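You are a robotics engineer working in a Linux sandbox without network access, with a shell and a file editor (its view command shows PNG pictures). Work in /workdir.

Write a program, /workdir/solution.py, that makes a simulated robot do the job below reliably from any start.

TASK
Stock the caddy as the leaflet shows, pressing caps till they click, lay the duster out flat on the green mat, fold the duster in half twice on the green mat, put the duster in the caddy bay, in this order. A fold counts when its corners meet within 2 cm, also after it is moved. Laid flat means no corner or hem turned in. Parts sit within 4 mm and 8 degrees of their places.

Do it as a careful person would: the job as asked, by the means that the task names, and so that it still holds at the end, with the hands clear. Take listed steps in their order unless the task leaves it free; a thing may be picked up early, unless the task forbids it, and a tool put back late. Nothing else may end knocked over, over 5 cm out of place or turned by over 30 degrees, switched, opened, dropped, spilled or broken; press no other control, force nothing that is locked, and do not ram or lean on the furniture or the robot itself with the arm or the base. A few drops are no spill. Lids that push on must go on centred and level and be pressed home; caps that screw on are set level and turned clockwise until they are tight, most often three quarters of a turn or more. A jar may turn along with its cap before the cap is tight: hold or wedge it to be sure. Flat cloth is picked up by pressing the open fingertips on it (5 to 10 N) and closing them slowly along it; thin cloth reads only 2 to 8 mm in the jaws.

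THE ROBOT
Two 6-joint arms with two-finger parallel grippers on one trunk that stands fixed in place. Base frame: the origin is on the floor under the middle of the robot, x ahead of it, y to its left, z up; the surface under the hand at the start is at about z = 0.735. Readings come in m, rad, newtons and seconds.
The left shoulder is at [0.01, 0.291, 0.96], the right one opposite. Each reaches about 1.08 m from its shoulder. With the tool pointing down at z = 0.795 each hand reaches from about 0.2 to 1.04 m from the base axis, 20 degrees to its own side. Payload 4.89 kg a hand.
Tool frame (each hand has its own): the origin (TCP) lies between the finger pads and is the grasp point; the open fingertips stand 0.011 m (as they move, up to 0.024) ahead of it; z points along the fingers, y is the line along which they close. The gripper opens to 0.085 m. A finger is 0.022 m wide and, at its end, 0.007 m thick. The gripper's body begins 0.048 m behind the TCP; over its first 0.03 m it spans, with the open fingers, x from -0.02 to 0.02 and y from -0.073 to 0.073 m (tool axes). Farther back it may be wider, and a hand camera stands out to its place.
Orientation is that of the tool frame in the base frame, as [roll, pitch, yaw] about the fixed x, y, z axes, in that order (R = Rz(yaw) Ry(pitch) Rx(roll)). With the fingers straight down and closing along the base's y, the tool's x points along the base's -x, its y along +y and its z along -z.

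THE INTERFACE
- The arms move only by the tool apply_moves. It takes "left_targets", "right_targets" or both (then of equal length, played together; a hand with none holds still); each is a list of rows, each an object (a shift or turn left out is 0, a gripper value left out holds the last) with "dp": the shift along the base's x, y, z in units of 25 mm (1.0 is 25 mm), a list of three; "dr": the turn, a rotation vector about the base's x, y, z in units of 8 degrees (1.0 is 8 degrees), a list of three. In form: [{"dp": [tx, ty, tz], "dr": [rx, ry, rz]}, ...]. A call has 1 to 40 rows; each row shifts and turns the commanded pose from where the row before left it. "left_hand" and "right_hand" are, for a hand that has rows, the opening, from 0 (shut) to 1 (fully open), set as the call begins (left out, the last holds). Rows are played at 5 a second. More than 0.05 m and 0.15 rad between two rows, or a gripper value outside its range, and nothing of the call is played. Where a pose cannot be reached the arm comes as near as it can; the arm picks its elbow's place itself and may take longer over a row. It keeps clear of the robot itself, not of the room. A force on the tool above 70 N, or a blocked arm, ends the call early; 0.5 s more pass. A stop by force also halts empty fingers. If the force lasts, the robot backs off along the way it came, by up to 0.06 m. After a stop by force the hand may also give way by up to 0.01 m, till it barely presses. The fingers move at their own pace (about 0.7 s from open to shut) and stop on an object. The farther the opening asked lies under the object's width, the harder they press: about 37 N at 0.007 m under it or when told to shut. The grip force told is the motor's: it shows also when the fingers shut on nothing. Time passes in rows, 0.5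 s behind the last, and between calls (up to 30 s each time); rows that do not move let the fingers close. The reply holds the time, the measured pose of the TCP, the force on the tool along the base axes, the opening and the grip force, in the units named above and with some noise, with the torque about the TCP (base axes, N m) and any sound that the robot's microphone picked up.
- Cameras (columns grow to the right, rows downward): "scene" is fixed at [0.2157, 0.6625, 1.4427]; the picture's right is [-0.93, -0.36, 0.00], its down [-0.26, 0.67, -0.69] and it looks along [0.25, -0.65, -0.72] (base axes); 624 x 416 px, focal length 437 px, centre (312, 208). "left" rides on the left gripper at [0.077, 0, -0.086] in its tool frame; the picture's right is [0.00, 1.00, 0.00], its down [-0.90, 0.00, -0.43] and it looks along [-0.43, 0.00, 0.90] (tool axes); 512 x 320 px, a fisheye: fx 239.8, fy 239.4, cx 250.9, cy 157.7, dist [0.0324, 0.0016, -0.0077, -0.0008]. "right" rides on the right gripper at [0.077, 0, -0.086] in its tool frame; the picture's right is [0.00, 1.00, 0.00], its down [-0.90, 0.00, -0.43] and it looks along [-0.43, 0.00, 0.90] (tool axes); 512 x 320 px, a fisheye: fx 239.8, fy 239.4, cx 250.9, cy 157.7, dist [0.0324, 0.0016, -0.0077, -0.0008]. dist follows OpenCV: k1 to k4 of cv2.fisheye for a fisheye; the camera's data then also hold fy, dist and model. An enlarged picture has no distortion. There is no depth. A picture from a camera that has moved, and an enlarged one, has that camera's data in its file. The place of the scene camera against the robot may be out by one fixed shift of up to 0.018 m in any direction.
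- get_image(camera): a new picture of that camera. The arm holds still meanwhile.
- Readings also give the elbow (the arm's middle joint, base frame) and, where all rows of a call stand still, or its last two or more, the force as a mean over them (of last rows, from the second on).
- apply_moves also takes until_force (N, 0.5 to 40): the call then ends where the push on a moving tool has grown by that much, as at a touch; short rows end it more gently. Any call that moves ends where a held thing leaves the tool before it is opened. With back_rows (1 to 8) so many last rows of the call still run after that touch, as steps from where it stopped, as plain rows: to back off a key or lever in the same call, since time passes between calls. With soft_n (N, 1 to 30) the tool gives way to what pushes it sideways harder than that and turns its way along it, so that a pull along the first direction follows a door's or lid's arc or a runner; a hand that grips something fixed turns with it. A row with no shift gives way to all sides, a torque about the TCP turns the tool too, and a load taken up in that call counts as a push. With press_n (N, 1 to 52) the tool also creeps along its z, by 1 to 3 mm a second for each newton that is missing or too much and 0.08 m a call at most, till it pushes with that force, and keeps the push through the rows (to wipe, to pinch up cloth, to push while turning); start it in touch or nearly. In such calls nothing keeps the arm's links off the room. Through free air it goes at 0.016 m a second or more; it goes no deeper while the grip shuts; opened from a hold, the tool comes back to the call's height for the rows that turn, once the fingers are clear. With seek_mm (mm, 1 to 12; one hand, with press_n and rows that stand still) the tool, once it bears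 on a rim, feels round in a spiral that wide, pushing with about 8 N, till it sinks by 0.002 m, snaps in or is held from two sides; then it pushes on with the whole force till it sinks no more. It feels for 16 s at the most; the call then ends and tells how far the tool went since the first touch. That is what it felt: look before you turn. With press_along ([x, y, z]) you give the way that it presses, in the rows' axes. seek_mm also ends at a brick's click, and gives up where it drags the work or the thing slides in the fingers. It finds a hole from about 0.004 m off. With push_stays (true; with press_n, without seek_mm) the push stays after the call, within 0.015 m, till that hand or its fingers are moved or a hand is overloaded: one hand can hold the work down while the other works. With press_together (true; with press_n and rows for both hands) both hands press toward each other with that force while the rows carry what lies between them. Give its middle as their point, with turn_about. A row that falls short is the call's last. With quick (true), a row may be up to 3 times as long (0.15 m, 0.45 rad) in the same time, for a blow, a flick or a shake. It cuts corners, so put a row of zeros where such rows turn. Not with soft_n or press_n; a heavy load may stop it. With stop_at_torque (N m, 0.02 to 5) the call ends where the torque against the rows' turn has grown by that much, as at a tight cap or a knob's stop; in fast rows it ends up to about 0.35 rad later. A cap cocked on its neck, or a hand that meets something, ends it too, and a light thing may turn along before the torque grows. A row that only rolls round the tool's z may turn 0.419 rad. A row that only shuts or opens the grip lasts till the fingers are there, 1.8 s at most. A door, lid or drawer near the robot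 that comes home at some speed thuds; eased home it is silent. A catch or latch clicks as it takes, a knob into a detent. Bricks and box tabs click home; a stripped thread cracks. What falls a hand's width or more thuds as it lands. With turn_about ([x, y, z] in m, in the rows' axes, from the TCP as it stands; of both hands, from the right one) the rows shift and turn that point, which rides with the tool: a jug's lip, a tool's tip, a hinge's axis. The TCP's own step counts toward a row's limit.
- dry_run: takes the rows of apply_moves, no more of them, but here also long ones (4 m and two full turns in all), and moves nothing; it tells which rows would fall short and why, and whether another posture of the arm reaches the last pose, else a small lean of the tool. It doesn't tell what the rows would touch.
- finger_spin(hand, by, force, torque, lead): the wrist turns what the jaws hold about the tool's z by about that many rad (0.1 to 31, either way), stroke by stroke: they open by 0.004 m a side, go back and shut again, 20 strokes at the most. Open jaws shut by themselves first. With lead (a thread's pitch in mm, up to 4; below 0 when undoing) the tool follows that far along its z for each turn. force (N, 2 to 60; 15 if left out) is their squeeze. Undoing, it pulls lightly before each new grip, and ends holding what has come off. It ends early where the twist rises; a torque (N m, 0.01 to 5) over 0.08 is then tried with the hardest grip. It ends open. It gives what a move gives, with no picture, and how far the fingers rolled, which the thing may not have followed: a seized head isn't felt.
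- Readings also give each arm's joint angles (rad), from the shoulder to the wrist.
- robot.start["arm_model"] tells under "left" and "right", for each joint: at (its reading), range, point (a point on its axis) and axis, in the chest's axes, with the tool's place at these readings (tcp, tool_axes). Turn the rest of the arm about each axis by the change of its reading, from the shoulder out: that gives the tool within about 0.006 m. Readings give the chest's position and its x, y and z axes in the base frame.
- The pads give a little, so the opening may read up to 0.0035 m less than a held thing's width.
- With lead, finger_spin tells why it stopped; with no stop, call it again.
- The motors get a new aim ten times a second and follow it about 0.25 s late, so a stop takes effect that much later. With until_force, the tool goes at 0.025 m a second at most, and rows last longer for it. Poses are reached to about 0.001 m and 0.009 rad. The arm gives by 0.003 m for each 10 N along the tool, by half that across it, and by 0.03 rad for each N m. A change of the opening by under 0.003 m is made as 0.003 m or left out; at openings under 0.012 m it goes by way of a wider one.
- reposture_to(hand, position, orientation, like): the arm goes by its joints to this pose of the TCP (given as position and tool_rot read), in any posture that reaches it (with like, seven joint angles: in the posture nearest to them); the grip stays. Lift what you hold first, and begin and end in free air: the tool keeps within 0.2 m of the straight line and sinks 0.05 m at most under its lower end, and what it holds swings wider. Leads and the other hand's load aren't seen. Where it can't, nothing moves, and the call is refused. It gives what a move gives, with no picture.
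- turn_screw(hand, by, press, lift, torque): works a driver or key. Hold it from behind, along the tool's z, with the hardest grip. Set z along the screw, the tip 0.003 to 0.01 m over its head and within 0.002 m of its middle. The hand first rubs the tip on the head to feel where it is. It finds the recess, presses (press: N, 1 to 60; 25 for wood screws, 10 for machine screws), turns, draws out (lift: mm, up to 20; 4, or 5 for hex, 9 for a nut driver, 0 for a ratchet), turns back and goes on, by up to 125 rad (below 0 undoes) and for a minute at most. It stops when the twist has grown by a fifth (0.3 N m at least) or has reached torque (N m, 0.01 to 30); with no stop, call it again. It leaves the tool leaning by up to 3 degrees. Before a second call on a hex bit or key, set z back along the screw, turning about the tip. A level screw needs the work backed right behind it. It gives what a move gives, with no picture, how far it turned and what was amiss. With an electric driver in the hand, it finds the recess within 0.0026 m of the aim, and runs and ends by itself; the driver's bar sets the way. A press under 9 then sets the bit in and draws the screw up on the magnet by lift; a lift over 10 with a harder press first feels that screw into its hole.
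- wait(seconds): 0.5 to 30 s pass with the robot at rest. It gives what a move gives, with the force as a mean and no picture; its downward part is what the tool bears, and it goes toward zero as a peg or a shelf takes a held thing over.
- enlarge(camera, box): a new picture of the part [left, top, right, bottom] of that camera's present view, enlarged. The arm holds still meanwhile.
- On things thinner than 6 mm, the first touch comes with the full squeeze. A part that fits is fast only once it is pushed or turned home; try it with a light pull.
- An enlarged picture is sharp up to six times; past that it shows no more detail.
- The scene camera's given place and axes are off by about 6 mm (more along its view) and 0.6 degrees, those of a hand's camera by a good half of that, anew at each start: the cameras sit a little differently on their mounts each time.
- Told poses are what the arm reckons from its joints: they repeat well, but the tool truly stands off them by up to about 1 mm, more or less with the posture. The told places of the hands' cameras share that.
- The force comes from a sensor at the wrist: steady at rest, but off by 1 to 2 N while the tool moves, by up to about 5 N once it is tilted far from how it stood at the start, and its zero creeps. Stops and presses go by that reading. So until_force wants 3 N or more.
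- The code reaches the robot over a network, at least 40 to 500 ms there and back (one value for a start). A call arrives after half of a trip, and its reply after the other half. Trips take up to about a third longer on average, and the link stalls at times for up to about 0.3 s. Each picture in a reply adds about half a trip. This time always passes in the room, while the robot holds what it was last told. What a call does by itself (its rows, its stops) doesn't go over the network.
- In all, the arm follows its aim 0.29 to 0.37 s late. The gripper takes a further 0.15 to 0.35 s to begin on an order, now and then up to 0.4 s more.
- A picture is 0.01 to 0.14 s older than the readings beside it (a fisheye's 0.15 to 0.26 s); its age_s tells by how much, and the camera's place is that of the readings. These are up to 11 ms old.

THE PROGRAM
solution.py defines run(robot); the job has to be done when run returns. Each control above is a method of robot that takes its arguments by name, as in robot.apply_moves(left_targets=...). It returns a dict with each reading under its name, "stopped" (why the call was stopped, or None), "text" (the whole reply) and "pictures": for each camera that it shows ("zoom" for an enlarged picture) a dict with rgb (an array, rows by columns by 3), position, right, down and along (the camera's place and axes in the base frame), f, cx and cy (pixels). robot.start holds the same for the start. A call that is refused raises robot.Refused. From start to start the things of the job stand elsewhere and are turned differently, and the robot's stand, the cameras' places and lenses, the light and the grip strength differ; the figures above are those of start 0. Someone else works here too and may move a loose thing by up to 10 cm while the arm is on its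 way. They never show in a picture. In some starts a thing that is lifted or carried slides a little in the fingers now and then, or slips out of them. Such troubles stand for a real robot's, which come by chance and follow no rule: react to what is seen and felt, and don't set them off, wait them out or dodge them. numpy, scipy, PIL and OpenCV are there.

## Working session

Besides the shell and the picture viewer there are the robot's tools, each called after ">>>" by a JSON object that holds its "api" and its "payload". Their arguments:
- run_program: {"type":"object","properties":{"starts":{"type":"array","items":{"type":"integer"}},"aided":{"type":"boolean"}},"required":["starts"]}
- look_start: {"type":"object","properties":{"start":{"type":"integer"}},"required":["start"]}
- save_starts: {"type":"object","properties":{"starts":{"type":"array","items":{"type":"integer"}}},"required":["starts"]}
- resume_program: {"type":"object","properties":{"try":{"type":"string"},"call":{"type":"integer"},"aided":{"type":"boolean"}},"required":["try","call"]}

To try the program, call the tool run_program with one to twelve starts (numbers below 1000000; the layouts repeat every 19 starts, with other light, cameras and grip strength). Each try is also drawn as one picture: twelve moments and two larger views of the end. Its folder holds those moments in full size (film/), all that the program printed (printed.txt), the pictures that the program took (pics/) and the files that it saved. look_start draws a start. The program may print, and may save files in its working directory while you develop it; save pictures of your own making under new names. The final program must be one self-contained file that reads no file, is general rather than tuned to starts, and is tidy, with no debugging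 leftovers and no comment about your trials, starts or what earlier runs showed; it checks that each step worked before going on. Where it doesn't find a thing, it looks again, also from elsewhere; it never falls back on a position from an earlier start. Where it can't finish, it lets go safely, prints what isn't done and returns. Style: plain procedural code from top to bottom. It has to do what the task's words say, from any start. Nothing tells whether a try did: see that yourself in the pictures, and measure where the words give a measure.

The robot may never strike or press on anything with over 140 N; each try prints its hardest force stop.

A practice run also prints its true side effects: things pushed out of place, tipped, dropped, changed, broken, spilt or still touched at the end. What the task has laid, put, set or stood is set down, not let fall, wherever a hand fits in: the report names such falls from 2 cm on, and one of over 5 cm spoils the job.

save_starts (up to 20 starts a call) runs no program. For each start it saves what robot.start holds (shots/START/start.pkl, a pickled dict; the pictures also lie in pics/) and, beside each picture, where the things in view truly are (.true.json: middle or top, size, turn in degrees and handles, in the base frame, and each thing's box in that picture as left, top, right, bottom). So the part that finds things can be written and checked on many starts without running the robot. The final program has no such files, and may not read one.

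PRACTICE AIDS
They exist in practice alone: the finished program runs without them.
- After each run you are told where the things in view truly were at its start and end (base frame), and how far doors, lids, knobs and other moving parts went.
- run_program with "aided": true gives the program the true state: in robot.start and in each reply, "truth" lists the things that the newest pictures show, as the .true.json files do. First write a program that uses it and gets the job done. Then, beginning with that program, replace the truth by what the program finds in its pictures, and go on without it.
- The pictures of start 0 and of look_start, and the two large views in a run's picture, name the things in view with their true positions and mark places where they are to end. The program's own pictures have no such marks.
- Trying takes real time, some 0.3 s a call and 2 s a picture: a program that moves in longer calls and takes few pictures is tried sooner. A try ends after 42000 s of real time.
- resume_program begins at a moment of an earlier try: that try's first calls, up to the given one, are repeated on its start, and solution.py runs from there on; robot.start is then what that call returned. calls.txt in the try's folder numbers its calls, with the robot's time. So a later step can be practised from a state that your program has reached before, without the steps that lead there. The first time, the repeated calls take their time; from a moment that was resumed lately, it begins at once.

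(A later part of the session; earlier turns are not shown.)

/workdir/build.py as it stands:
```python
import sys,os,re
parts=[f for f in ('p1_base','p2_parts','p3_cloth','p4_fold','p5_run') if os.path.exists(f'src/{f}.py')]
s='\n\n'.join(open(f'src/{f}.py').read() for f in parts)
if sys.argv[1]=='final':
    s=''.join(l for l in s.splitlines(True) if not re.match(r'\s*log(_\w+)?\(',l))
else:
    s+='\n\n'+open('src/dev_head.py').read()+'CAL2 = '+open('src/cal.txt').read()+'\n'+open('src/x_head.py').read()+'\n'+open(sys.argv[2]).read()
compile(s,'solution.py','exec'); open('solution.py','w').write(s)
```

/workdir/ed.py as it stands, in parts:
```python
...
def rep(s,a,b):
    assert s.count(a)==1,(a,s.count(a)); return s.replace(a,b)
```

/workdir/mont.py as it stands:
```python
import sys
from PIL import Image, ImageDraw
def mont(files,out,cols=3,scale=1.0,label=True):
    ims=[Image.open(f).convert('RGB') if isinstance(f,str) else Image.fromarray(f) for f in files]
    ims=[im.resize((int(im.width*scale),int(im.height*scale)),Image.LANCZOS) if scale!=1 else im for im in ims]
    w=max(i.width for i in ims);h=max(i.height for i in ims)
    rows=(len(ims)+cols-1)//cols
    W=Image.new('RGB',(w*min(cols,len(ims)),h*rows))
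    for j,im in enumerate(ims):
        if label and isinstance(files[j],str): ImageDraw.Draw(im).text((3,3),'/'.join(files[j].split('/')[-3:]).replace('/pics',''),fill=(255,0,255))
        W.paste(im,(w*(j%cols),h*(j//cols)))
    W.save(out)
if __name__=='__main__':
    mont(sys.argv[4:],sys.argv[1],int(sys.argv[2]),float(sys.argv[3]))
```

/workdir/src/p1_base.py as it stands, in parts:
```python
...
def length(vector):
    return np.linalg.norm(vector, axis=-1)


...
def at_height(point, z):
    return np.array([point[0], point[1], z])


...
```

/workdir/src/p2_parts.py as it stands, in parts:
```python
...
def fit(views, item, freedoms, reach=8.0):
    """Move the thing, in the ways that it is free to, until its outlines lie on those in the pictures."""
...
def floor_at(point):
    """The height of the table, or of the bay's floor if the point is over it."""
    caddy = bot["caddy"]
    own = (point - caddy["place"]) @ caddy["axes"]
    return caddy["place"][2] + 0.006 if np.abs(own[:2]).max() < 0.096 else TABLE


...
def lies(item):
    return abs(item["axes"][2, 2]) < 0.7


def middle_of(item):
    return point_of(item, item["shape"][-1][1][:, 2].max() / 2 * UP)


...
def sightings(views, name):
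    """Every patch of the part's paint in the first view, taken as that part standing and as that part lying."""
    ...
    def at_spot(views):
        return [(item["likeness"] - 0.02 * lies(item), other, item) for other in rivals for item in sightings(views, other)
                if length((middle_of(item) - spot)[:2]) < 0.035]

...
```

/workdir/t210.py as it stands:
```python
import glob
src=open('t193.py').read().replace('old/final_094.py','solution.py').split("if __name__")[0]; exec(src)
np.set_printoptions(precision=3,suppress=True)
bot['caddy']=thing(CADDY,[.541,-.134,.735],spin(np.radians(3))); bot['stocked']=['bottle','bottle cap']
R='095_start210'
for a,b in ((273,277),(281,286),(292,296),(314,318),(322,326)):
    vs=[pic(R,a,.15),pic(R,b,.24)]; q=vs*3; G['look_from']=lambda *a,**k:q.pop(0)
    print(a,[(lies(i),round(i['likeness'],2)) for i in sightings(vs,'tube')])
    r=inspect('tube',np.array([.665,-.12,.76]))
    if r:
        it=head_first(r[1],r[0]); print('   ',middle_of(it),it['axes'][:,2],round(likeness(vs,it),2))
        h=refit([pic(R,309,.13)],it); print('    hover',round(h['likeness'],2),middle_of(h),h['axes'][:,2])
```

```bash
cd /workdir; grep -n "^def \|^[A-Z_]* = " src/p2_parts.py; sed -n '/^def likeness/,/^def pick/p' src/p2_parts.py | head -230; cat t193.py | head -40
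```

```text
3:def turned(*pieces):
9:def block(xs, ys, zs):
15:PARTS = {
38:SOCKETS = np.array([[125.7, 74.0, 6.0], [125.7, 26.0, 6.0], [125.7, -18.2, 6.0], [125.7, -68.3, 6.0]]) / 1000
39:CADDY = [("blue", block((-101, 101), (-101, 101), (0, 24.8))), ("blue", block((101, 150), (-101, 101), (0, 5))),
49:def thing(shape, place, axes):
53:def nudged(item, change):
57:def point_of(item, own):
61:def paints_of(item):
65:def mask_of(view, name):
76:def beyond(view, item, name, pixels):
88:def borders(view, item, within):
100:def fit(views, item, freedoms, reach=8.0):
115:def pixels_round(view, item):
121:def likeness(views, item):
134:def floor_at(point):
141:def lying_axes(way):
145:def lies(item):
149:def middle_of(item):
153:def refit(views, item, reach=8.0):
159:def centred_on(view, item, name, pixel):
169:def sightings(views, name):
192:OVER_LEAFLETS = 0.44
195:def locate_caddy(hand):
224:def calibrate(hand):
250:def track_caddy():
262:def caddy_stayed():
271:def socket_point(name, height=0.0):
275:def inspect(name, spot):
298:def find(name, guess=None):
324:def clutter(view, centre, item=None):
342:HAND = np.vstack([block((-20, 0, 20), range(-70, 71, 14), (-48, -70)), block(range(40, 101, 15), (-22, 0, 22), (-66, -95)),
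346:def forearm(where):
355:def cloth_between(plan, where, opening):
361:def crowding(plan, where, opening):
374:def grip_on(name, item, yaw, lean):
380:def way_to_grip(name, item, plan, opening):
397:def grasp(name, item, plan):
432:def holds_part():
436:def in_hand(own, where=None):
442:def check_hold(own):
459:def pose_to_set(own, point, yaw):
467:def release(width):
473:def clear_spots():
492:def set_aside(name, own, spots, turn_over):
528:def open_end_first(item):
548:def head_first(view, item):
557:def pick_up(name, guess):
576:def row_yaw():
582:def hover_over_socket(name, own):
594:def put_in(name, own):
624:def press_cap(name):
638:def in_place(name):
653:def straighten(name):
664:def settled(name):
672:def place_part(name):
685:def stock(name):
708:def stock_caddy():
def likeness(views, item):
    """From 0 to 1, how well the pictures show the thing at that place."""
    common = either = 0
    for view in views:
        pixels = pixels_round(view, item)
        for name in paints_of(item):
            painted = sample(mask_of(view, name).astype(np.uint8), pixels[None])[0] > 0
            off = beyond(view, item, name, pixels)
            common += (painted & (off < 0)).sum()
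            either += ((off < 0) | (painted & (off < 5))).sum()
    return common / max(either, 1)


def floor_at(point):
    """The height of the table, or of the bay's floor if the point is over it."""
    caddy = bot["caddy"]
    own = (point - caddy["place"]) @ caddy["axes"]
    return caddy["place"][2] + 0.006 if np.abs(own[:2]).max() < 0.096 else TABLE


def lying_axes(way):
    return np.array([-UP, heading(way + np.pi / 2), heading(way)]).T


def lies(item):
    return abs(item["axes"][2, 2]) < 0.7


def middle_of(item):
    return point_of(item, item["shape"][-1][1][:, 2].max() / 2 * UP)


def refit(views, item, reach=8.0):
    """The part fitted anew where it rests, with its likeness."""
    item = fit(views, item, [SHIFT_X, SHIFT_Y, TURN_Z] if lies(item) else [SHIFT_X, SHIFT_Y], reach)
    return dict(item, likeness=likeness(views, item))


def centred_on(view, item, name, pixel):
    """The thing slid along the table until what it shows of that paint is centred on the pixel."""
    pixels = pixels_round(view, item)
    shown = pixels[beyond(view, item, name, pixels) < 0.5]
    if len(shown) == 0:
        return item
    z = middle_of(item)[2]
    return dict(item, place=item["place"] + on_level(view, pixel, z) - on_level(view, shown.mean(0), z))


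def sightings(views, name):
    """Every patch of the part's paint in the first view, taken as that part standing and as that part lying."""
    view, shape = views[0], PARTS[name]["shape"]
    main = next(paint_name for paint_name, _ in shape if paint_name)
    height, radius = shape[-1][1][:, 2].max(), max(points[:, 0].max() for _, points in shape)
    labels, count = ndimage.label(ndimage.binary_closing(mask_of(view, main), iterations=3))
    found = []
    for k in range(1, count + 1):
        pixels = np.argwhere(labels == k)[:, ::-1]
        spot = on_level(view, pixels.mean(0), TABLE + height / 2)
        if not 0.6e-4 < len(pixels) * (length(spot - view["origin"]) / view["f"]) ** 2 < 35e-4:
            continue
        foot = at_height(spot, floor_at(spot))
        guesses = [thing(shape, foot + radius * UP - height / 2 * heading(way), lying_axes(way))
                   for way in np.arange(12) * np.pi / 6]
        upright, *fallen = [centred_on(view, item, main, pixels.mean(0)) for item in [thing(shape, foot, np.eye(3)), *guesses]]
        found += [refit(views, upright), refit(views, max(fallen, key=lambda item: likeness(views, item)))]
    return found


# ---------------------------------------------------------------- finding the caddy and the parts

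# From this far off the hand can look aslant from any side and stay above the leaflets.
OVER_LEAFLETS = 0.44


def locate_caddy(hand):
    """Look for the caddy from high up; its lettering tells which end is the bay."""
    for x, y in ((0.48, -0.05), (0.50, -0.25), (0.50, 0.15), (0.65, -0.10)):
        spot = np.array([x, y, TABLE])
        colour, places = plan_view(look_from(hand, spot, 0.55, 0.0, 0.15, field=1.5), spot, 0.33, TABLE + 0.015, 0.003)
        blue = largest(ndimage.binary_opening(paint(colour, "blue"), iterations=2))
        if blue.sum() < 1000:
            continue
        spot = places[blue].mean(0)
        view = look_from(hand, spot, 0.48, easy_yaw(hand, spot), 0.1)
        colour, places = plan_view(view, spot, 0.22, TABLE + 0.02, 0.002)
        blue = largest(ndimage.binary_opening(paint(colour, "blue"), iterations=2))
        if blue.sum() < 5000:
            continue
        centre, sides, angle = cv2.minAreaRect((places[blue][:, :2] * 1000).astype(np.float32))
        way = np.radians(angle) + (np.pi / 2 if sides[1] > sides[0] else 0.0)
        ends = [thing(CADDY, at_height(np.array(centre) / 1000, TABLE + 0.001) - 0.0245 * heading(w), spin(w))
                for w in (way, way + np.pi)]
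        letters = np.array([[[u, v, 0.006] for u in np.arange(-0.01, 0.01, 0.001) for v in np.arange(-0.03, 0.03, 0.001)]])
        caddy = min(ends, key=lambda end: sample(mask_of(view, "blue").astype(np.uint8),
                                                 project(view, point_of(end, letters))).sum())
        caddy = fit([view], caddy, [SHIFT_X, SHIFT_Y, TURN_Z], 16.0)
        log("caddy", caddy["place"].round(4), likeness([view], caddy))
        if likeness([view], caddy) > 0.75:
            bot["caddy"] = caddy
            return view
    raise RuntimeError("the caddy is not to be seen")


def calibrate(hand):
    """From several looks at the caddy, find where it stands, the camera's colour cast and how the camera sits on the hand."""
    views = [locate_caddy(hand)]
    blue = np.median(views[0]["colour"][mask_of(views[0], "blue")], axis=0)
    bot["balance"][hand] = bot["balance"][hand] * (np.array([0.737, 1.0, 1.328]) * blue[1] / blue).astype(np.float32)
    caddy = bot["caddy"]
    for swing, aside in ((-1.4, 0.06), (-0.4, -0.07), (0.4, 0.07), (1.4, -0.06)):
        yaw = easy_yaw(hand, caddy["place"]) + swing
        spot = point_of(caddy, np.array([0.025, 0.0, 0.0])) + aside * heading(yaw + np.pi / 2) - 0.03 * heading(yaw)
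        views.append(look_from(hand, spot, 0.30, yaw, 0.25, field=1.5))
    spread = np.array([0.003] * 3 + [0.006] * 3 + [0.02, 0.02, 0.0, 0.008, 0.008, 0.2])
    change = np.zeros(12)
    for within in (14.0, 5.0, 2.0):
        seen = [borders(corrected(view, change[:6]), nudged(caddy, change[6:]), within)[0][1] for view in views]

        def misses(amounts):
            moved = nudged(caddy, (amounts * spread)[6:])
            return np.concatenate([0.3 * amounts, *(beyond(corrected(view, (amounts * spread)[:6]), moved, "blue", pixels)
                                                    for view, pixels in zip(views, seen))])

        best = least_squares(misses, change / np.maximum(spread, 1e-9), loss="cauchy", f_scale=within / 4, max_nfev=15)
        change = best.x * spread
    log("calibrated", hand, (change * 1000).round(1), np.median(np.abs(best.fun)).round(2))
    bot["mount"][hand], bot["caddy"] = change[:6], nudged(caddy, change[6:])


def track_caddy():
    """Look at the caddy and fit it anew; None if the picture's blue does not keep to its outline."""
    view = look("right", point_of(bot["caddy"], np.array([0.025, 0.0, 0.0])), 0.35)
    caddy = fit([view], bot["caddy"], [SHIFT_X, SHIFT_Y, TURN_Z], 10.0)
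    pixels = np.argwhere(largest(mask_of(view, "blue")))[::17, ::-1].astype(float)
    if len(pixels) < 200:
        return None
    off = beyond(view, caddy, "blue", pixels)
    log("track", ((caddy["place"] - bot["caddy"]["place"]) * 1000).round(1), (length(point_of(caddy, SOCKETS) - point_of(bot["caddy"], SOCKETS)).max() * 1000).round(1), (off > 2).mean().round(3), (np.abs(off) < 4).mean().round(3))
    return caddy if (off > 2).mean() < 0.015 and (np.abs(off) < 4).mean() > 0.01 else None


def caddy_stayed():
    """Look whether the caddy still stands where it did; if not, find it anew."""
    caddy = track_caddy()
    if caddy and length(point_of(caddy, SOCKETS) - point_of(bot["caddy"], SOCKETS)).max() < 0.007:
        return True
    calibrate("right")
    return False


def socket_point(name, height=0.0):
    return point_of(bot["caddy"], SOCKETS[PARTS[name]["socket"]] + height * UP)


def inspect(name, spot):
    """Look at a spot from aslant and from above; the part if it is there, and the view from above."""
    yaw = easy_yaw("right", spot)
    rivals = [other for other in PARTS if PARTS[other]["socket"] == PARTS[name]["socket"] and other not in bot["stocked"]]

    def at_spot(views):
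        return [(item["likeness"] - 0.02 * lies(item), other, item) for other in rivals for item in sightings(views, other)
                if length((middle_of(item) - spot)[:2]) < 0.035]

    for toward, distance in ((yaw, 0.30), (yaw + 1.6, OVER_LEAFLETS), (yaw - 1.6, OVER_LEAFLETS)):
        views = [look_from("right", spot, distance, yaw, 0.5, toward, 0.15 / distance), look_from("right", spot, 0.33, yaw)]
        found = at_spot(views)
        log("inspect", name, [(other, lies(item), round(merit, 2)) for merit, other, item in found])
        if any(merit > 0.7 for merit, _, _ in found) or all(merit < 0.8 for merit, _, _ in at_spot(views[1:])):
            break
    if all(merit < 0.6 for merit, _, _ in found):
        propped = [(other, fit(views, item, np.eye(6))) for _, other, item in found]
        found += [(likeness(views, item) - 0.15, other, item) for other, item in propped]
        log("propped", [(other, item["axes"][2, 2].round(2), item["place"][2].round(3), round(merit, 2)) for merit, other, item in found[len(propped):]])
    merit, other, item = max(found, key=lambda entry: entry[0], default=(0.0, None, None))
    return (item, views[1]) if other == name and merit > 0.5 else None


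def find(name, guess=None):
    """Find a loose part: at the guess, then in the pictures at hand, then in new ones from all round."""
    found = guess is not None and inspect(name, guess)
    if found:
        return found
    lookouts = [(0.55, -0.30, 0.3), (0.38, -0.16, 1.2), (0.72, -0.16, 0.6), (0.72, -0.46, 0.0), (0.38, -0.46, -0.9),
                (0.55, -0.30, -1.2), (0.52, 0.05, 0.9), (0.35, -0.30, 2.0), (0.78, -0.30, 0.3), (0.55, -0.62, -0.5),
                (0.52, 0.25, 1.0), (0.55, -0.10, 2.0)]
    views, tried = list(bot["survey"]), []
    for lookout in [None, *lookouts]:
        if lookout:
            views = [look_from("right", np.array([*lookout[:2], 0.76]), 0.50, lookout[2], 0.55, field=0.85)]
            bot["survey"] = bot["survey"][-5:] + views
        seen = [(item["likeness"] * (0.55 if lies(item) and name != "brush cap" else 1.0), middle_of(item))
                for view in views for item in sightings([view], name)]
        for merit, spot in sorted(seen, key=lambda entry: -entry[0]):
            taken = tried + [socket_point(other, 0.04) for other in bot["stocked"]]
            if merit < 0.35 or any(length((spot - other)[:2]) < 0.025 for other in taken):
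                continue
            tried.append(spot)
            found = spot[0] > 0.15 and length((spot - shoulder("right"))[:2]) < 0.92 and inspect(name, spot)
            if found:
                return found
    raise RuntimeError(f"the {name} is not to be found")


def clutter(view, centre, item=None):
    """Blurred plans of what stands round the centre, leaving out the given part, and of the duster."""
    colour, places = plan_view(view, centre, 0.42, TABLE + 0.01, 0.003)
    _, saturation, brightness = tint(colour)
    level = np.log(brightness + 10)
    edges = ndimage.maximum_filter(level, 3) - ndimage.minimum_filter(level, 3) > 0.25
    mat = ndimage.binary_dilation(paint(colour, "mat"), iterations=2)
    seen = ndimage.binary_erosion(brightness > 0, iterations=3)
    busy = (edges | (saturation > 0.45) | paint(colour, "blue") | paint(colour, "black")) & ~mat & seen
    if item:
        whole = dict(item, shape=[("any", points) for _, points in item["shape"]])
        busy &= beyond(view, whole, "any", project(view, places).reshape(-1, 2)).reshape(busy.shape) > 7
    log_picture("clutter", colour * (1 - 0.6 * busy[..., None]))
    cloth = 1.0 * paint(colour, "yellow")
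    return ndimage.gaussian_filter(busy + 0.2 * ~seen, 2.5), ndimage.gaussian_filter(cloth, 1.0), places[0, 0]


# The gripper's knuckles, body and camera, in the tool's axes.
HAND = np.vstack([block((-20, 0, 20), range(-70, 71, 14), (-48, -70)), block(range(40, 101, 15), (-22, 0, 22), (-66, -95)),
                  block(range(-40, 41, 20), range(-40, 41, 20), range(-95, -230, -25))])


def forearm(where):
    """Points along the underside of the right wrist and forearm, which hang low when the fingers lean outward."""
    wrist = where[:3] - 0.242 * tool_axes(where)[:, 2]
    outward = heading(easy_yaw("right", wrist))
    aside = np.cross(outward, UP)
import json,numpy as np,cv2
from PIL import Image
G={}; exec(open('old/final_094.py').read(),G); globals().update({k:v for k,v in G.items() if not k.startswith('__')})
from mont import mont
def pic(run,n,size):
    d=json.load(open(f'runs/{run}/pics/{n:03d}_zoom.json')); rgb=np.array(Image.open(f'runs/{run}/pics/{n:03d}_zoom.png').convert('RGB'))
    d={k:np.array(v) if isinstance(v,list) else v for k,v in d.items()}
    return corrected(dict(d,rgb=rgb,colour=rgb.astype(np.float32),tool=np.eye(3),size=size),np.zeros(6))
if __name__=='__main__':
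    ims=[]
    c=pic('094_start193',257,.35)
    blue=np.median(c['colour'][mask_of(c,'blue')],axis=0); bal=(np.array([0.737, 1.0, 1.328]) * blue[1] / blue).astype(np.float32); print(blue,bal)
    for n in (258,270):
        v=pic('094_start193',n,.14); v['colour']*=bal
        m=np.zeros_like(v['rgb']); m[mask_of(v,'brown')]=(200,120,0); m[mask_of(v,'black')]=(255,255,255)
        ims+=[v['rgb'],m]
        print(np.percentile(tint(v['colour'])[2],[10,50,90,99]))
    mont(ims,'v/b.png',4)
```

```bash
cd /workdir; cat cls4.py; cat src/x_head.py | head -60
```

```text
# cls4.py RUNGLOB: flat views of final-build runs: lacks FL,NR/FR,NL; packets
import glob,sys
from multiprocessing import Pool
exec(open('t193.py').read().replace('old/final_094.py','solution.py').split("if __name__")[0])
W=np.array([[1,1],[-1,-1],[1,-1],[-1,1]])
def one(d):
    run=d[5:]; ns=sorted(int(f.split('/')[-1].split('_')[0]) for f in glob.glob(d+'/pics/*_zoom.png')); out=[]
    calls=[l.split() for l in open(d+'/calls.txt')]; en=[i for i,c in enumerate(calls) if c[-1]=='enlarge']; last=None
    for i,(a,n) in enumerate(zip(ns,ns[1:])):
        if n<380: continue
        j=json.load(open(f'{d}/pics/{n:03d}_zoom.json'))
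        if abs(wrap(bearing(np.array(j['along']))+2.2))<0.3 and 0.99<j['position'][2]<1.04 and 600<j['f']<720:
            top=pic(run,a,.4); v=pic(run,n,.23); rim=duster_outline(top,on_level(top,(256,256),0.745)); bot['mat']=dict(yaw=0.); G.update(park=lambda *a:0,look_from=lambda *a,**k:v)
            try: t=loose_tips(rim)
            except Exception: continue
            if last: out.append(last); last=None
            out.append(' P%.0f'%(length(t[:,None]-t).max()*1000))
        elif j['position'][2]>1.25:
            v=pic(run,n,.5); rim=duster_outline(v,on_level(v,(256,256),0.737))
            if rim is None or area(rim)<0.075: continue
            fr=frame_of(rim); outs=unit(fr-fr.mean(0)); L=((fr*outs).sum(1)-(rim@outs.T).max(0))[np.argmax(outs@W.T,0)]*1000
            dry=sum(c[-1]=='dry_run' for c in calls[en[i]:en[i+1]]); dt=float(calls[en[i+1]][1])-float(calls[en[i]][1])
            new=dry>=6 and dt>42 or not out
            if new: A=L@[1,.5,-1,-.5]>0
            s='%d,%d'%tuple((L[:2] if A else L[2:]).round())+('' if np.abs(length(fr-np.roll(fr,1,0))-CLOTH).max()<0.016 else '*')
            if new:
                if last: out.append(last)
                out.append(' '+'BA'[int(A)]+s); last=None
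            else: last='>'+s
    return run[-3:]+''.join(out)
if __name__=='__main__':
    with Pool(2) as p: print('\n'.join(p.map(one,sorted(glob.glob('runs/'+sys.argv[1]+'_*')))))
CAL = {18: ([0.00311, 0.00152, -0.00999, 0.00363, 0.00712, -0.0039], [0.968, 1, 1.053], [0.653, 0.187], 87.2),
       0: ([-0.00022, 0.00058, -0.00804, -2e-05, -0.00046, 0.00359], [0.983, 1, 1.019], [0.457, 0.171], 3.8),
       6: ([-0.0035, -0.00146, 0.00242, 0.00205, -0.00036, 0.00177], [0.957, 1, 1.013], [0.49, 0.339], 6.3)}
def setup(robot):
    robot = dev_begin(robot); robot.get_image(camera="scene")
    mount, balance, spot, angle = CAL2.get(startno()) or CAL[startno()]
    if isinstance(mount, list): mount, balance = {"left": mount}, {"left": balance}
    for h in mount: bot["mount"][h] = np.array(mount[h]); bot["balance"][h] = np.array(balance[h], np.float32)
    spot = at_height(spot, MAT_TOP)
    bot["mat"] = {"middle": spot, "centre": np.clip([0.52, 0.15, MAT_TOP], spot - [0.03, 0.018, 0.0], spot + [0.025, 0.0, 0.0]), "yaw": wrap(np.radians(angle), np.pi / 2)}
    t = TRUTH.get("cleaning caddy") or {"centre": spot + [-0.04, -0.44, 0], "yaw": 115}; a = np.radians(t["yaw"] + 90)
    bot["caddy"] = thing(CADDY, at_height(t["centre"], TABLE) - 0.0245 * heading(a), spin(a))
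    return robot
def side_shot(name):
    c = np.array(TRUTH["duster"]["centre"]); p = bot["robot"].get_image(camera="scene")["pictures"]["scene"]
    u, v = project(dict(p, origin=p["position"], axes=np.array([p["right"], p["down"], p["along"]]).T), c)
    u, v = np.clip(u, 110, 514), np.clip(v, 90, 326)
    log_picture(name, bot["robot"].enlarge(camera="scene", box=[float(u - 110), float(v - 90), float(u + 110), float(v + 90)])["pictures"]["zoom"]["rgb"])
def peek(spot, toward, name="peek"):
    v = look_from("left", at_height(spot, 0.75), 0.26, toward, 0.9, field=0.8); log_picture(name, v["rgb"])
def runno(): return int(os.path.basename(os.getcwd())[:3])
def spread_log(tag=""):
    k = np.array(TRUTH["duster"]["own_corners"]); d = length(k[:, None] - k[None])
    log(" SPREAD", tag, round(d.max() * 1000), [round(d[i, (i + 1) % 4] * 1000) for i in range(4)], np.round((k - k.mean(0)) * 1000).astype(int).tolist())
def offs(tag):
    bot["robot"].get_image(camera="scene"); t = TRUTH["duster"]; k = np.array(t["own_corners"]); d = length(k[:, None] - k[None])
    a = bearing(k.mean(0) - t["centre"]) - np.pi / 4
    log(" OFF", tag, round(d.max() * 1000), np.round((k - [*k.mean(0)[:2], k[:, 2].min()]) @ spin(a) * 1000).astype(int).tolist(), t["top_z"])
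```

```bash
cd /workdir; ./steps.sh 093 | cut -c1-420; for d in runs/093_*; do echo $d $(grep -m1 -B3 "pinched \['right', 'left'\]" $d/log.txt >/dev/null; grep -n "strip" $d/log.txt | head -1 | cut -c1-40); done; ls runs | tail -30 | tr '\n' ' '
```

```text
133: |c106  S0 p65 T.23@136 p40 sp139 L.39@163 p19 sp193 L.45@190 |c198 .2 S0 same p24,32 sp195 |c228 .46 S0 flip p19,24 sp226 |c258 .82 S0 flip p40,24 sp257 |c288 .88 S0 flip STOP297 p24,19 sp263 |c318 .86 S0 d13 d6 |c342 1.02 S0 w12 |c357 1.02 S0 d9 |c371 1.02 S0 flip STOP382 p0,16 p29 p19 sp253 |c427 1.02 S0 d6 w8 |c449 1.0 S0 d8 w36 |c489 1.0 S0 d12 |c503 1.02 S0 |c529 1.02 S0 p24,24 str29 |c606 .26 S1 s029 DONE6
134: |c88  S0 p27 T.36@118 p19 sp263 L.45@145 p24 sp22 L.75@172 |c180 .22 S0 flip p19,27 sp239 |c210 .77 S0 d12 w28 |c242 .98 S0 p24,27 str32 |c319 .25 S0 p27 T.21@349 p84 sp197 L.37@376 p32 p27 sp161 L.31@416 p16 |c438 .25 S0 p0 p32 T.29@471 p32 sp275 L.39@498 p35 p24 sp171 L.6@538 p24 sp29 L.45@565 p27 sp197 L.87@592 |c600 .31 S0 t1041 w85m
136: |c91  S0 p33 T.35@121 p20 sp236 L.42@148 p23 sp223 L.53@175 STOP182 p23 sp224 L.6@202 |c211 .22 S0 flip p33,40 sp194 |c243 .61 S0 flip p13,36 p33 sp222 |c283 .82 S0 p36 T.26@313 p23 sp213 L.33@340 p76 p40 p26 sp227 L.57@393 STOP400 p26 sp311 L.7@420 |c433 .32 S0 t939 w76m
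138: |c88  S0 p37 T.33@118 STOP127 p0 p20 sp178 L.54@158 |c167 .22 S0 flip p24,24 sp268 |c197 .53 S0 d6 w8 |c221 .99 S0 p24,24 str27 |c298 .25 S1 s037 DONE336 SPREAD15 t564 w31m
139: |c91  S0 p27 T.34@121 p24 sp232 L.46@148 |c157 .22 S0 flip p27,24 sp273 |c187 .5 S0 w15 |c206 .97 S0 p24,24 str24 |c285 .25 S1 s035 DONE325 SPREAD16 t530 w30m
141: |c90  S0 p29 T.33@119 p29 sp216 L.41@146 p21 sp221 L.59@173 |c181 .22 S0 flip p21,15 p25 sp243 |c224 .58 S0 d12 w37 |c264 .96 S0 d6 d9 |c286 .98 S0 p25,25 str29 |c364 .25 S1 s025 DONE403 SPREAD12 t757 w46m
143: |c87  S0 p29 T.3@117 p23 sp251 L.34@144 p23 sp235 L.71@171 |c179 .22 S0 flip p23,23 sp253 |c209 .7 S0 d18 |c224 .97 S0 w18 |c242 .97 S0 flip p36,21 sp262 |c272 .99 S0 w21 |c291 .99 S0 d14 w19 |c320 .99 S0 d9 |c333 1.0 S0 p23,23 str29 |c410 .25 S1 s031 DONE448 SPREAD13 t837 w50m
146: |c97  S0 p40 T.37@128 p0 p19 sp203 L.53@168 |c177 .23 S0 flip p25,19 sp243 |c207 .5 S0 d18 |c223 .98 S0 p28,25 str25 |c300 .25 S1 s031 DONE339 SPREAD13 t604 w35m
148: |c91  S0 p0 p36 T.26@134 p65 sp205 L.37@161 p23 sp222 L.38@188 p29 sp202 L.67@215 |c224 .19 S0 flip p29,20 sp257 |c254 .73 S0 d12 d11 |c278 .99 S0 d8 w10 |c302 .99 S0 d7 w10 |c326 1.0 S0 flip p23,23 sp264 |c356 1.0 S0 w11 |c370 1.01 S0 STOP377 p23,23 str23 |c447 .26 S1 s040 DONE486 SPREAD9 t896 w59m
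151: |c88  S0 p44 T.28@118 p23 sp178 L.51@145 |c154 .18 S0 flip p23,23 sp235 |c184 .51 S0 w32 |c210 .96 S0 w27 |c232 .97 S0 p29,29 str29 |c309 .25 S0 p23 T.48@334 p29 sp367 L.44@361 |c375 .25 S0 p0 p23 T.29@408 p29 sp261 L.49@435 |c444 .4 S0 flip p29,36 sp222 |c474 .5 S0 flip p23,29 sp255 |c504 .77 S0 t903 w62m
runs/093_start133 132:[965 w3586 c573] strip [-148. 147.
runs/093_start134 65:[460 w1663 c286] strip [-149. 145.
runs/093_start136
runs/093_start138 59:[432 w1454 c265] strip [-148. 147.
runs/093_start139 58:[405 w1369 c250] strip [-150. 147.
runs/093_start141 75:[607 w2211 c330] strip [-151. 146.
runs/093_start143 90:[693 w2434 c377] strip [-148. 147.
runs/093_start146 68:[465 w1603 c267] strip [-151. 146.
runs/093_start148 99:[753 w3057 c414] strip [-150. 147.
runs/093_start151 65:[464 w1663 c276] strip [-146. 145.
093_start139 093_start141 093_start143 093_start146 093_start148 093_start151 094_start190 094_start191 094_start192 094_start193 094_start194 094_start195 094_start196 094_start197 094_start198 094_start199 094_start200 094_start201 095_start202 095_start203 095_start204 095_start205 095_start206 095_start207 095_start208 095_start209 095_start210 095_start211 095_start212 095_start216 
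```

```bash
cd /workdir; time python3 cls4.py '09[45]' 2>&1 | cut -c1-300; python3 t210.py
```

```text
190 A13,13>16,12 B20,17>11,19 A10,16>11,17 A5,15>6,12 B21,5>12,6 A9,11>5,11 A7,8>3,7 P17 P17
191 A23,13* A37,1* B20,11>3,4 P6 P10
192 A14,6>1,0 B13,12>7,5 P13 P9
193
194 A10,5>3,3 P16 P13
195 A4,26* A19,4>3,0 P11 P18
196 A12,12>18,6 B32,12* A14,12>6,7 P15 P15
197
198 A5,31>1,3 P15 P18
199 A11,9>6,6 P16 P14
200 A12,3>1,0 P4 P13
201 A13,19>3,4 P3 P12
202 B2,6* B18,3>3,4 P12 P11
203 B15,5* A20,16>10,8 B14,7>6,2 P31 B25,3>11,3 A14,12>6,7 P15 P16
204 A6,19* A25,6>21,3 B14,18>11,6 A6,6>5,7 P16 P15
205 A12,2>4,2 P17 P15
206 A22,4>7,0 P18 P24 B15,12>14,23 B23,14>5,2 P2 P14
207 B0,1* A7,1>1,1 P19 P11
208 B18,1>19,1 A12,11>12,10 B10,11>3,3 P11 P14
209 A22,24>10,32 A15,17>14,9 B10,11>4,12 A13,12>5,7 P27 A25,11>18,5 B24,15>18,30 A37,17>20,7 B20,20>12,4 A9,12>5,11 A16,7>7,7 P27 B22,23>6,13 B16,9>4,18 A10,12
210
211 A18,8>4,5 P22 A5,10* B9,13>9,10 A21,13>6,13 A7,12>3,8 P19 P19
212 A6,5>3,3 P18 P20 B26,5>13,6 A21,12>12,3 B22,11>17,14 A23,14>14,6 B20,17>9,21 A16,16>7,21 A11,20>8,14 A5,16>4,19 A13,19>6,13 A5,16>7,20 A12,20>7,14 A5,16>6,17 A12,19>7,14 A5,16>5,18 A15,20>7,13 A5,15>5,20 A12,20>7,14 B30,7 A12,26>5,21 A7,23>2,22 A12,22
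216 B8,2>1,2 P17 P15
273 [(np.False_, np.float64(0.17)), (np.True_, np.float64(0.63))]
281 [(np.False_, np.float64(0.25)), (np.True_, np.float64(0.6))]
    [ 0.661 -0.119  0.772] [ 0.317  0.945 -0.084] 0.88
    hover 0.93 [ 0.665 -0.117  0.772] [ 0.292  0.953 -0.084]
292 [(np.False_, np.float64(0.27)), (np.True_, np.float64(0.67))]
    [ 0.657 -0.129  0.749] [ 0.915 -0.404  0.   ] 0.67
    hover 0.59 [ 0.658 -0.118  0.749] [ 0.377 -0.926  0.   ]
314 [(np.False_, np.float64(0.31)), (np.True_, np.float64(0.62))]
322 [(np.False_, np.float64(0.26)), (np.True_, np.float64(0.61))]
    [ 0.662 -0.119  0.771] [ 0.325  0.943 -0.076] 0.89
    hover 0.94 [ 0.665 -0.117  0.771] [ 0.296  0.952 -0.076]
real	0m13.770s
user	0m21.517s
sys	0m3.902s
```

```bash
cd /workdir; sed -n 1,120p src/p2_parts.py; sed -n '/^def grip_on/,/^def holds_part/p;/^def head_first/,/^def row_yaw/p' src/p2_parts.py
```

```text
# ---------------------------------------------------------------- shapes of the rigid things

def turned(*pieces):
    """A round thing as convex pieces, each given by its paint and its (height, radius) steps in mm."""
    circle = np.array([heading(k * np.pi / 12) for k in range(24)])
    return [(name, np.vstack([r * circle + z * UP for z, r in steps]) / 1000) for name, *steps in pieces]


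def block(xs, ys, zs):
    return np.array([[x, y, z] for x in xs for y in ys for z in zs]) / 1000


# lead: how far it slides into its place. grip and waist: where to hold it standing and lying.
# spare: how much higher it can be held to keep the duster out of the grip.
PARTS = {
    "bottle": dict(socket=0, lead=0.014, grip=0.058, spare=0.017, waist=0.040, width=0.034, shape=turned(
        (None, (0, 17), (22, 17)), ("teal", (22, 17), (60, 17)), (None, (60, 17), (68, 17), (72.5, 13)),
        ("black", (72.5, 6.5), (82, 6.3), (88, 5)))),
    "bottle cap": dict(socket=0, lead=0.016, onto="bottle", seat=0.0725, grip=0.028, waist=0.0125, width=0.027, shape=turned(
        ("teal", (0, 13.3), (21.5, 13.3), (25, 11.5)))),
    "tube": dict(socket=1, lead=0.014, grip=0.055, waist=0.033, width=0.028, shape=turned(
        (None, (0, 14), (23, 14)), ("red", (23, 14), (50, 14)), (None, (50, 14), (57, 14)),
        (None, (57, 11.5), (64, 11.5), (70, 9)))),
    "tube cap": dict(socket=1, lead=0.013, onto="tube", seat=0.057, grip=0.027, waist=0.010, width=0.031, shape=turned(
        ("red", (0, 15.4), (18.5, 15.4), (20, 14.5)))),
    "brush": dict(socket=2, lead=0.014, grip=0.071, waist=0.024, width=0.021, shape=turned(
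        ("brown", (0, 11), (39, 11)), ("brown", (39, 11), (42, 14), (45, 14)), (None, (45, 10.3), (56.5, 10.3)),
        ("black", (56.5, 10.2), (70, 10.2), (79, 9.3)))),
    "brush cap": dict(socket=2, lead=0.035, onto="brush", seat=0.045, grip=0.036, waist=0.020, width=0.028, shape=turned(
        ("green", (0, 14), (37.5, 14), (40, 12.5)))),
    "blower": dict(socket=3, lead=0.014, grip=0.061, waist=0.046, width=0.042, shape=turned(
        ("orange", (0, 13.3), (18, 13.3)),
        ("orange", (18, 13.3), (27, 18.5), (37, 21), (46, 21.5), (56, 19.8), (66, 15), (72.5, 4.5)),
        ("black", (72.5, 4.3), (104, 2)))),
}

# The caddy's own axes start under the middle of the bay, with x toward the sockets.
SOCKETS = np.array([[125.7, 74.0, 6.0], [125.7, 26.0, 6.0], [125.7, -18.2, 6.0], [125.7, -68.3, 6.0]]) / 1000
CADDY = [("blue", block((-101, 101), (-101, 101), (0, 24.8))), ("blue", block((101, 150), (-101, 101), (0, 5))),
         *[("blue", turned((None, (0, radius), (14, radius)))[0][1] + socket)
           for socket, radius in zip(SOCKETS, (21, 18, 15, 17.5))]]

# Ways in which a fit may shift and turn a thing.
SHIFT_X, SHIFT_Y, SHIFT_Z, TURN_Z = np.eye(6)[[0, 1, 2, 5]]


# ---------------------------------------------------------------- fitting shapes to pictures

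def thing(shape, place, axes):
    return {"shape": shape, "place": np.array(place, float), "axes": axes}


def nudged(item, change):
    return thing(item["shape"], item["place"] + change[:3], Rotation.from_rotvec(change[3:]).as_matrix() @ item["axes"])


def point_of(item, own):
    return item["place"] + own @ item["axes"].T


def paints_of(item):
    return sorted({name for name, _ in item["shape"] if name})


def mask_of(view, name):
    """Where the picture shows that paint; the lettering on labels and the glints on bristles are filled in."""
    if name not in view:
        view[name] = paint(view["colour"], name)
        if name in ("teal", "red", "black"):
            across = 1 + 2 * round(0.0012 * len(view[name]) / view["size"])
            brush = cv2.getStructuringElement(cv2.MORPH_ELLIPSE, (across, across))
            view[name] = cv2.morphologyEx(view[name].astype(np.uint8), cv2.MORPH_CLOSE, brush) > 0
    return view[name]


def beyond(view, item, name, pixels):
    """How far, in mm, each pixel lies outside what the thing would show of that paint."""
    eye = (view["origin"] - item["place"]) @ item["axes"][:, 2]
    outside = np.full(len(pixels), 1e3)
    for own_name, points in sorted(item["shape"], key=lambda piece: -abs(piece[1][:, 2].mean() - eye)):
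        sides = ConvexHull(project(view, point_of(item, points))).equations
        off = (pixels @ sides[:, :2].T + sides[:, 2]).max(1)
        outside = np.minimum(outside, off) if own_name == name else np.maximum(outside, -off)
    depth = (point_of(item, item["shape"][-1][1].mean(0) / 2) - view["origin"]) @ view["axes"][:, 2]
    return outside * 1000 * depth / view["f"]


def borders(view, item, within):
    """For each of the thing's paints, the pixels on that paint's border close to where it is expected."""
    found = []
    for name in paints_of(item):
        mask = mask_of(view, name)
        border = ndimage.binary_dilation(mask) & ~ndimage.binary_erosion(mask, border_value=1)
        pixels = np.argwhere(border)[:, ::-1].astype(float)
        pixels = pixels[np.abs(beyond(view, item, name, pixels)) < within]
        found.append((name, pixels[::1 + len(pixels) // 300]))
    return found


def fit(views, item, freedoms, reach=8.0):
    """Move the thing, in the ways that it is free to, until its outlines lie on those in the pictures."""
    ways = np.array(freedoms) * [1e-3, 1e-3, 1e-3, 0.02, 0.02, 0.02]
    for within in (reach, reach / 2.5, reach / 6):
        seen = [(view, *border) for view in views for border in borders(view, item, within)]

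        def misses(amounts):
            moved = nudged(item, amounts @ ways)
            return np.concatenate([0.05 * amounts, *(beyond(view, moved, name, pixels) for view, name, pixels in seen)])

        best = least_squares(misses, np.zeros(len(ways)), loss="cauchy", f_scale=within / 4, max_nfev=12)
        item = nudged(item, best.x @ ways)
    return item


def pixels_round(view, item):
    corners = project(view, point_of(item, np.vstack([points for _, points in item["shape"]])))
    low, high = corners.min(0), corners.max(0)
    return np.stack(np.meshgrid(*np.linspace(1.2 * low - 0.2 * high, 1.2 * high - 0.2 * low, 48).T), -1).reshape(-1, 2)


def grip_on(name, item, yaw, lean):
    if lies(item):
        return pose(point_of(item, PARTS[name]["waist"] * UP) + 0.015 * UP, yaw, lean)
    return pose(point_of(item, PARTS[name]["grip"] * UP), yaw, lean)


def way_to_grip(name, item, plan, opening):
    """The least crowded yaw that is in reach, with a lean where the upright hand does not get there."""
    easy = easy_yaw("right", item["place"])
    turns = np.arange(-2.2, 2.21, 0.2)
    if lies(item):
        turns = [turn for turn in wrap(bearing(item["axes"][:, 2]) - easy + np.array([0.0, np.pi])) if abs(turn) < 2.7]
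    outward = unit(at_height(item["place"] - shoulder("right"), 0.0)) * (1 if length(item["place"][:2]) > 0.6 else -1)
    for slant in (0.0, 0.25, 0.45):
        ways = [(easy + turn, slant * np.sign(heading(easy + turn) @ outward)) for turn in turns
                if lies(item) or not slant or abs(heading(easy + turn) @ outward) > 0.7]
        ways.sort(key=lambda way: crowding(plan, grip_on(name, item, *way), opening) + 0.05 * abs(way[0] - easy))
        for way in ways[:6]:
            if reachable(*({"right": shifted(grip_on(name, item, *way), rise * UP)} for rise in (0.14, 0.07, 0.0))):
                return way
    raise RuntimeError(f"the {name} is out of reach")


def grasp(name, item, plan):
    """Close the right hand on the part from above and lift it; returns how it sits in the tool's axes."""
    part = PARTS[name]
    opening, higher = min(OPEN, part["width"] + 0.026), 0.0
    yaw, lean = way_to_grip(name, item, plan, opening)
    log("cloth", cloth_between(plan, grip_on(name, item, yaw, lean), opening).round(1))
    if cloth_between(plan, grip_on(name, item, yaw, lean), opening) > 1 and not lies(item):
        opening, higher = part["width"] + 0.009, part.get("spare", 0.0)
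    move({"right": raised(grip_on(name, item, yaw, lean), 0.90)}, jaws={"right": opening})
    stay(["right"], 1)
    item = refit([look("right", middle_of(item), 0.13)], item)
    log("hover", name, round(item["likeness"], 2), "yaw", round(yaw, 1), lean, "crowd", round(crowding(plan, grip_on(name, item, yaw, lean), opening), 2))
    log_error(name, item)
    if item["likeness"] < 0.5:
        return None
    if lies(item):
        yaw += wrap(bearing(item["axes"][:, 2]) - yaw, np.pi)
    goal = shifted(grip_on(name, item, yaw, lean), higher * UP)
    move({"right": raised(goal, goal[2] + (0.9 - goal[2]) * 0.7)}, step=0.02)
    there = not feel({"right": goal}, 5) and refit([look("right", middle_of(item), 0.12)], item)
    log("down", there and (round(there["likeness"], 2), ((there["place"] - item["place"]) * 1000).round(1)))
    if there and there["likeness"] > 0.45 and length(there["place"] - item["place"]) < 0.004:
        set_jaws({"right": part["width"] - 0.008})
        log("gripped", gap("right"), bot["now"]["right_grip_force"])
        if holds_part() and gap("right") < part["width"] + 0.004:
            start = here("right")
            axes = tool_axes(start)
            own = thing(item["shape"], (item["place"] - start[:3]) @ axes * [1, 0, 1], axes.T @ item["axes"])
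            kept = move({"right": shifted(start, 0.02 * UP)}, {"right": shifted(start, 0.135 * UP)}, step=0.03)
            return own if kept else None
    set_jaws({"right": opening})
    move({"right": raised(here("right"), CLEAR)})
    return None


def holds_part():
def head_first(view, item):
    """The lying bottle or tube with its axis pointing from its white foot to its darker head."""
    span = 2 * item["shape"][1][1][:, 2].mean()
    flipped = thing(item["shape"], point_of(item, span * UP), item["axes"] * [1, -1, -1])
    patch = block([0], range(-4, 5), np.arange(-9, -2) + 1000 * span)[None]
    log("head", [np.percentile(sample(view["colour"], project(view, point_of(way, patch))), 15).round() for way in (item, flipped)])
    return min(item, flipped, key=lambda way: np.percentile(sample(view["colour"], project(view, point_of(way, patch))), 15))


def pick_up(name, guess):
    """Get the part into the right hand, upright; returns how it sits there."""
    for _ in range(8):
        item, view = find(name, guess)
        if lies(item) and name in ("bottle", "tube"):
            item = head_first(view, item)
        guess = middle_of(item)
        plan = clutter(view, guess, item)
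        if lies(item) and "onto" in PARTS[name]:
            item = open_end_first(item)
        spots = clear_spots() if lies(item) else None
        own = grasp(name, item, plan)
        if own and spots:
            guess = set_aside(name, own, spots, True)
        elif own:
            return own
    raise RuntimeError(f"the {name} can't be picked up")


def row_yaw():
```

```bash
cd /workdir; cat ed.py; python3 - <<'E'
from ed import *
s=open('src/p2_parts.py').read()
s=rep(s,'def sightings(views, name):','def sightings(views, name, rise=0.0):')
s=rep(s,'foot = at_height(spot, floor_at(spot))','foot = at_height(spot, floor_at(spot) + rise)')
s=rep(s,'''    def at_spot(views):
        return [(item["likeness"] - 0.02 * lies(item), other, item) for other in rivals for item in sightings(views, other)
                if length((middle_of(item) - spot)[:2]) < 0.035]
''','''    def at_spot(views, rise=0.0):
        return [(item["likeness"] - 0.02 * lies(item), other, item) for other in rivals
                for item in sightings(views, other, rise) if length((middle_of(item) - spot)[:2]) < 0.035]
''')
s=rep(s,'''    if all(merit < 0.6 for merit, _, _ in found):
        propped = [(other, fit(views, item, np.eye(6))) for _, other, item in found]
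''','''    if all(merit < 0.72 for merit, _, _ in found):
        propped = [(other, fit(views, item, np.eye(6))) for _, other, item in found + at_spot(views, 0.021)]
''')
s=rep(s,'''    """Look at a spot from aslant and from above; the part if it is there, and the view from above."""''','''    """Look at a spot from aslant and from above; the part if it stands, lies or is propped there, and the view from above."""''')
open('src/p2_parts.py','w').write(s)
E
python3 build.py final; time python3 t210.py
```

```text
def sub(s,a,b,new):
    i=s.index(a); j=s.index(b,i) if b else len(s); return s[:i]+new+s[j:]
def rep(s,a,b):
    assert s.count(a)==1,(a,s.count(a)); return s.replace(a,b)
273 [(np.False_, np.float64(0.17)), (np.True_, np.float64(0.63))]
    [ 0.661 -0.118  0.769] [ 0.357  0.934 -0.019] 0.9
    hover 0.95 [ 0.664 -0.116  0.769] [ 0.308  0.951 -0.019]
281 [(np.False_, np.float64(0.25)), (np.True_, np.float64(0.6))]
    [ 0.661 -0.119  0.772] [ 0.324  0.943 -0.072] 0.88
    hover 0.93 [ 0.665 -0.117  0.772] [ 0.294  0.953 -0.072]
292 [(np.False_, np.float64(0.27)), (np.True_, np.float64(0.67))]
    [ 0.661 -0.117  0.767] [0.328 0.942 0.066] 0.91
    hover 0.93 [ 0.663 -0.114  0.767] [0.355 0.933 0.066]
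314 [(np.False_, np.float64(0.31)), (np.True_, np.float64(0.62))]
    [ 0.661 -0.118  0.769] [ 0.364  0.928 -0.077] 0.9
    hover 0.93 [ 0.664 -0.116  0.769] [ 0.302  0.95  -0.077]
322 [(np.False_, np.float64(0.26)), (np.True_, np.float64(0.61))]
    [ 0.662 -0.118  0.771] [ 0.324  0.943 -0.072] 0.89
    hover 0.93 [ 0.665 -0.117  0.771] [ 0.298  0.952 -0.072]
real	0m22.557s
user	0m22.520s
sys	0m0.223s
```

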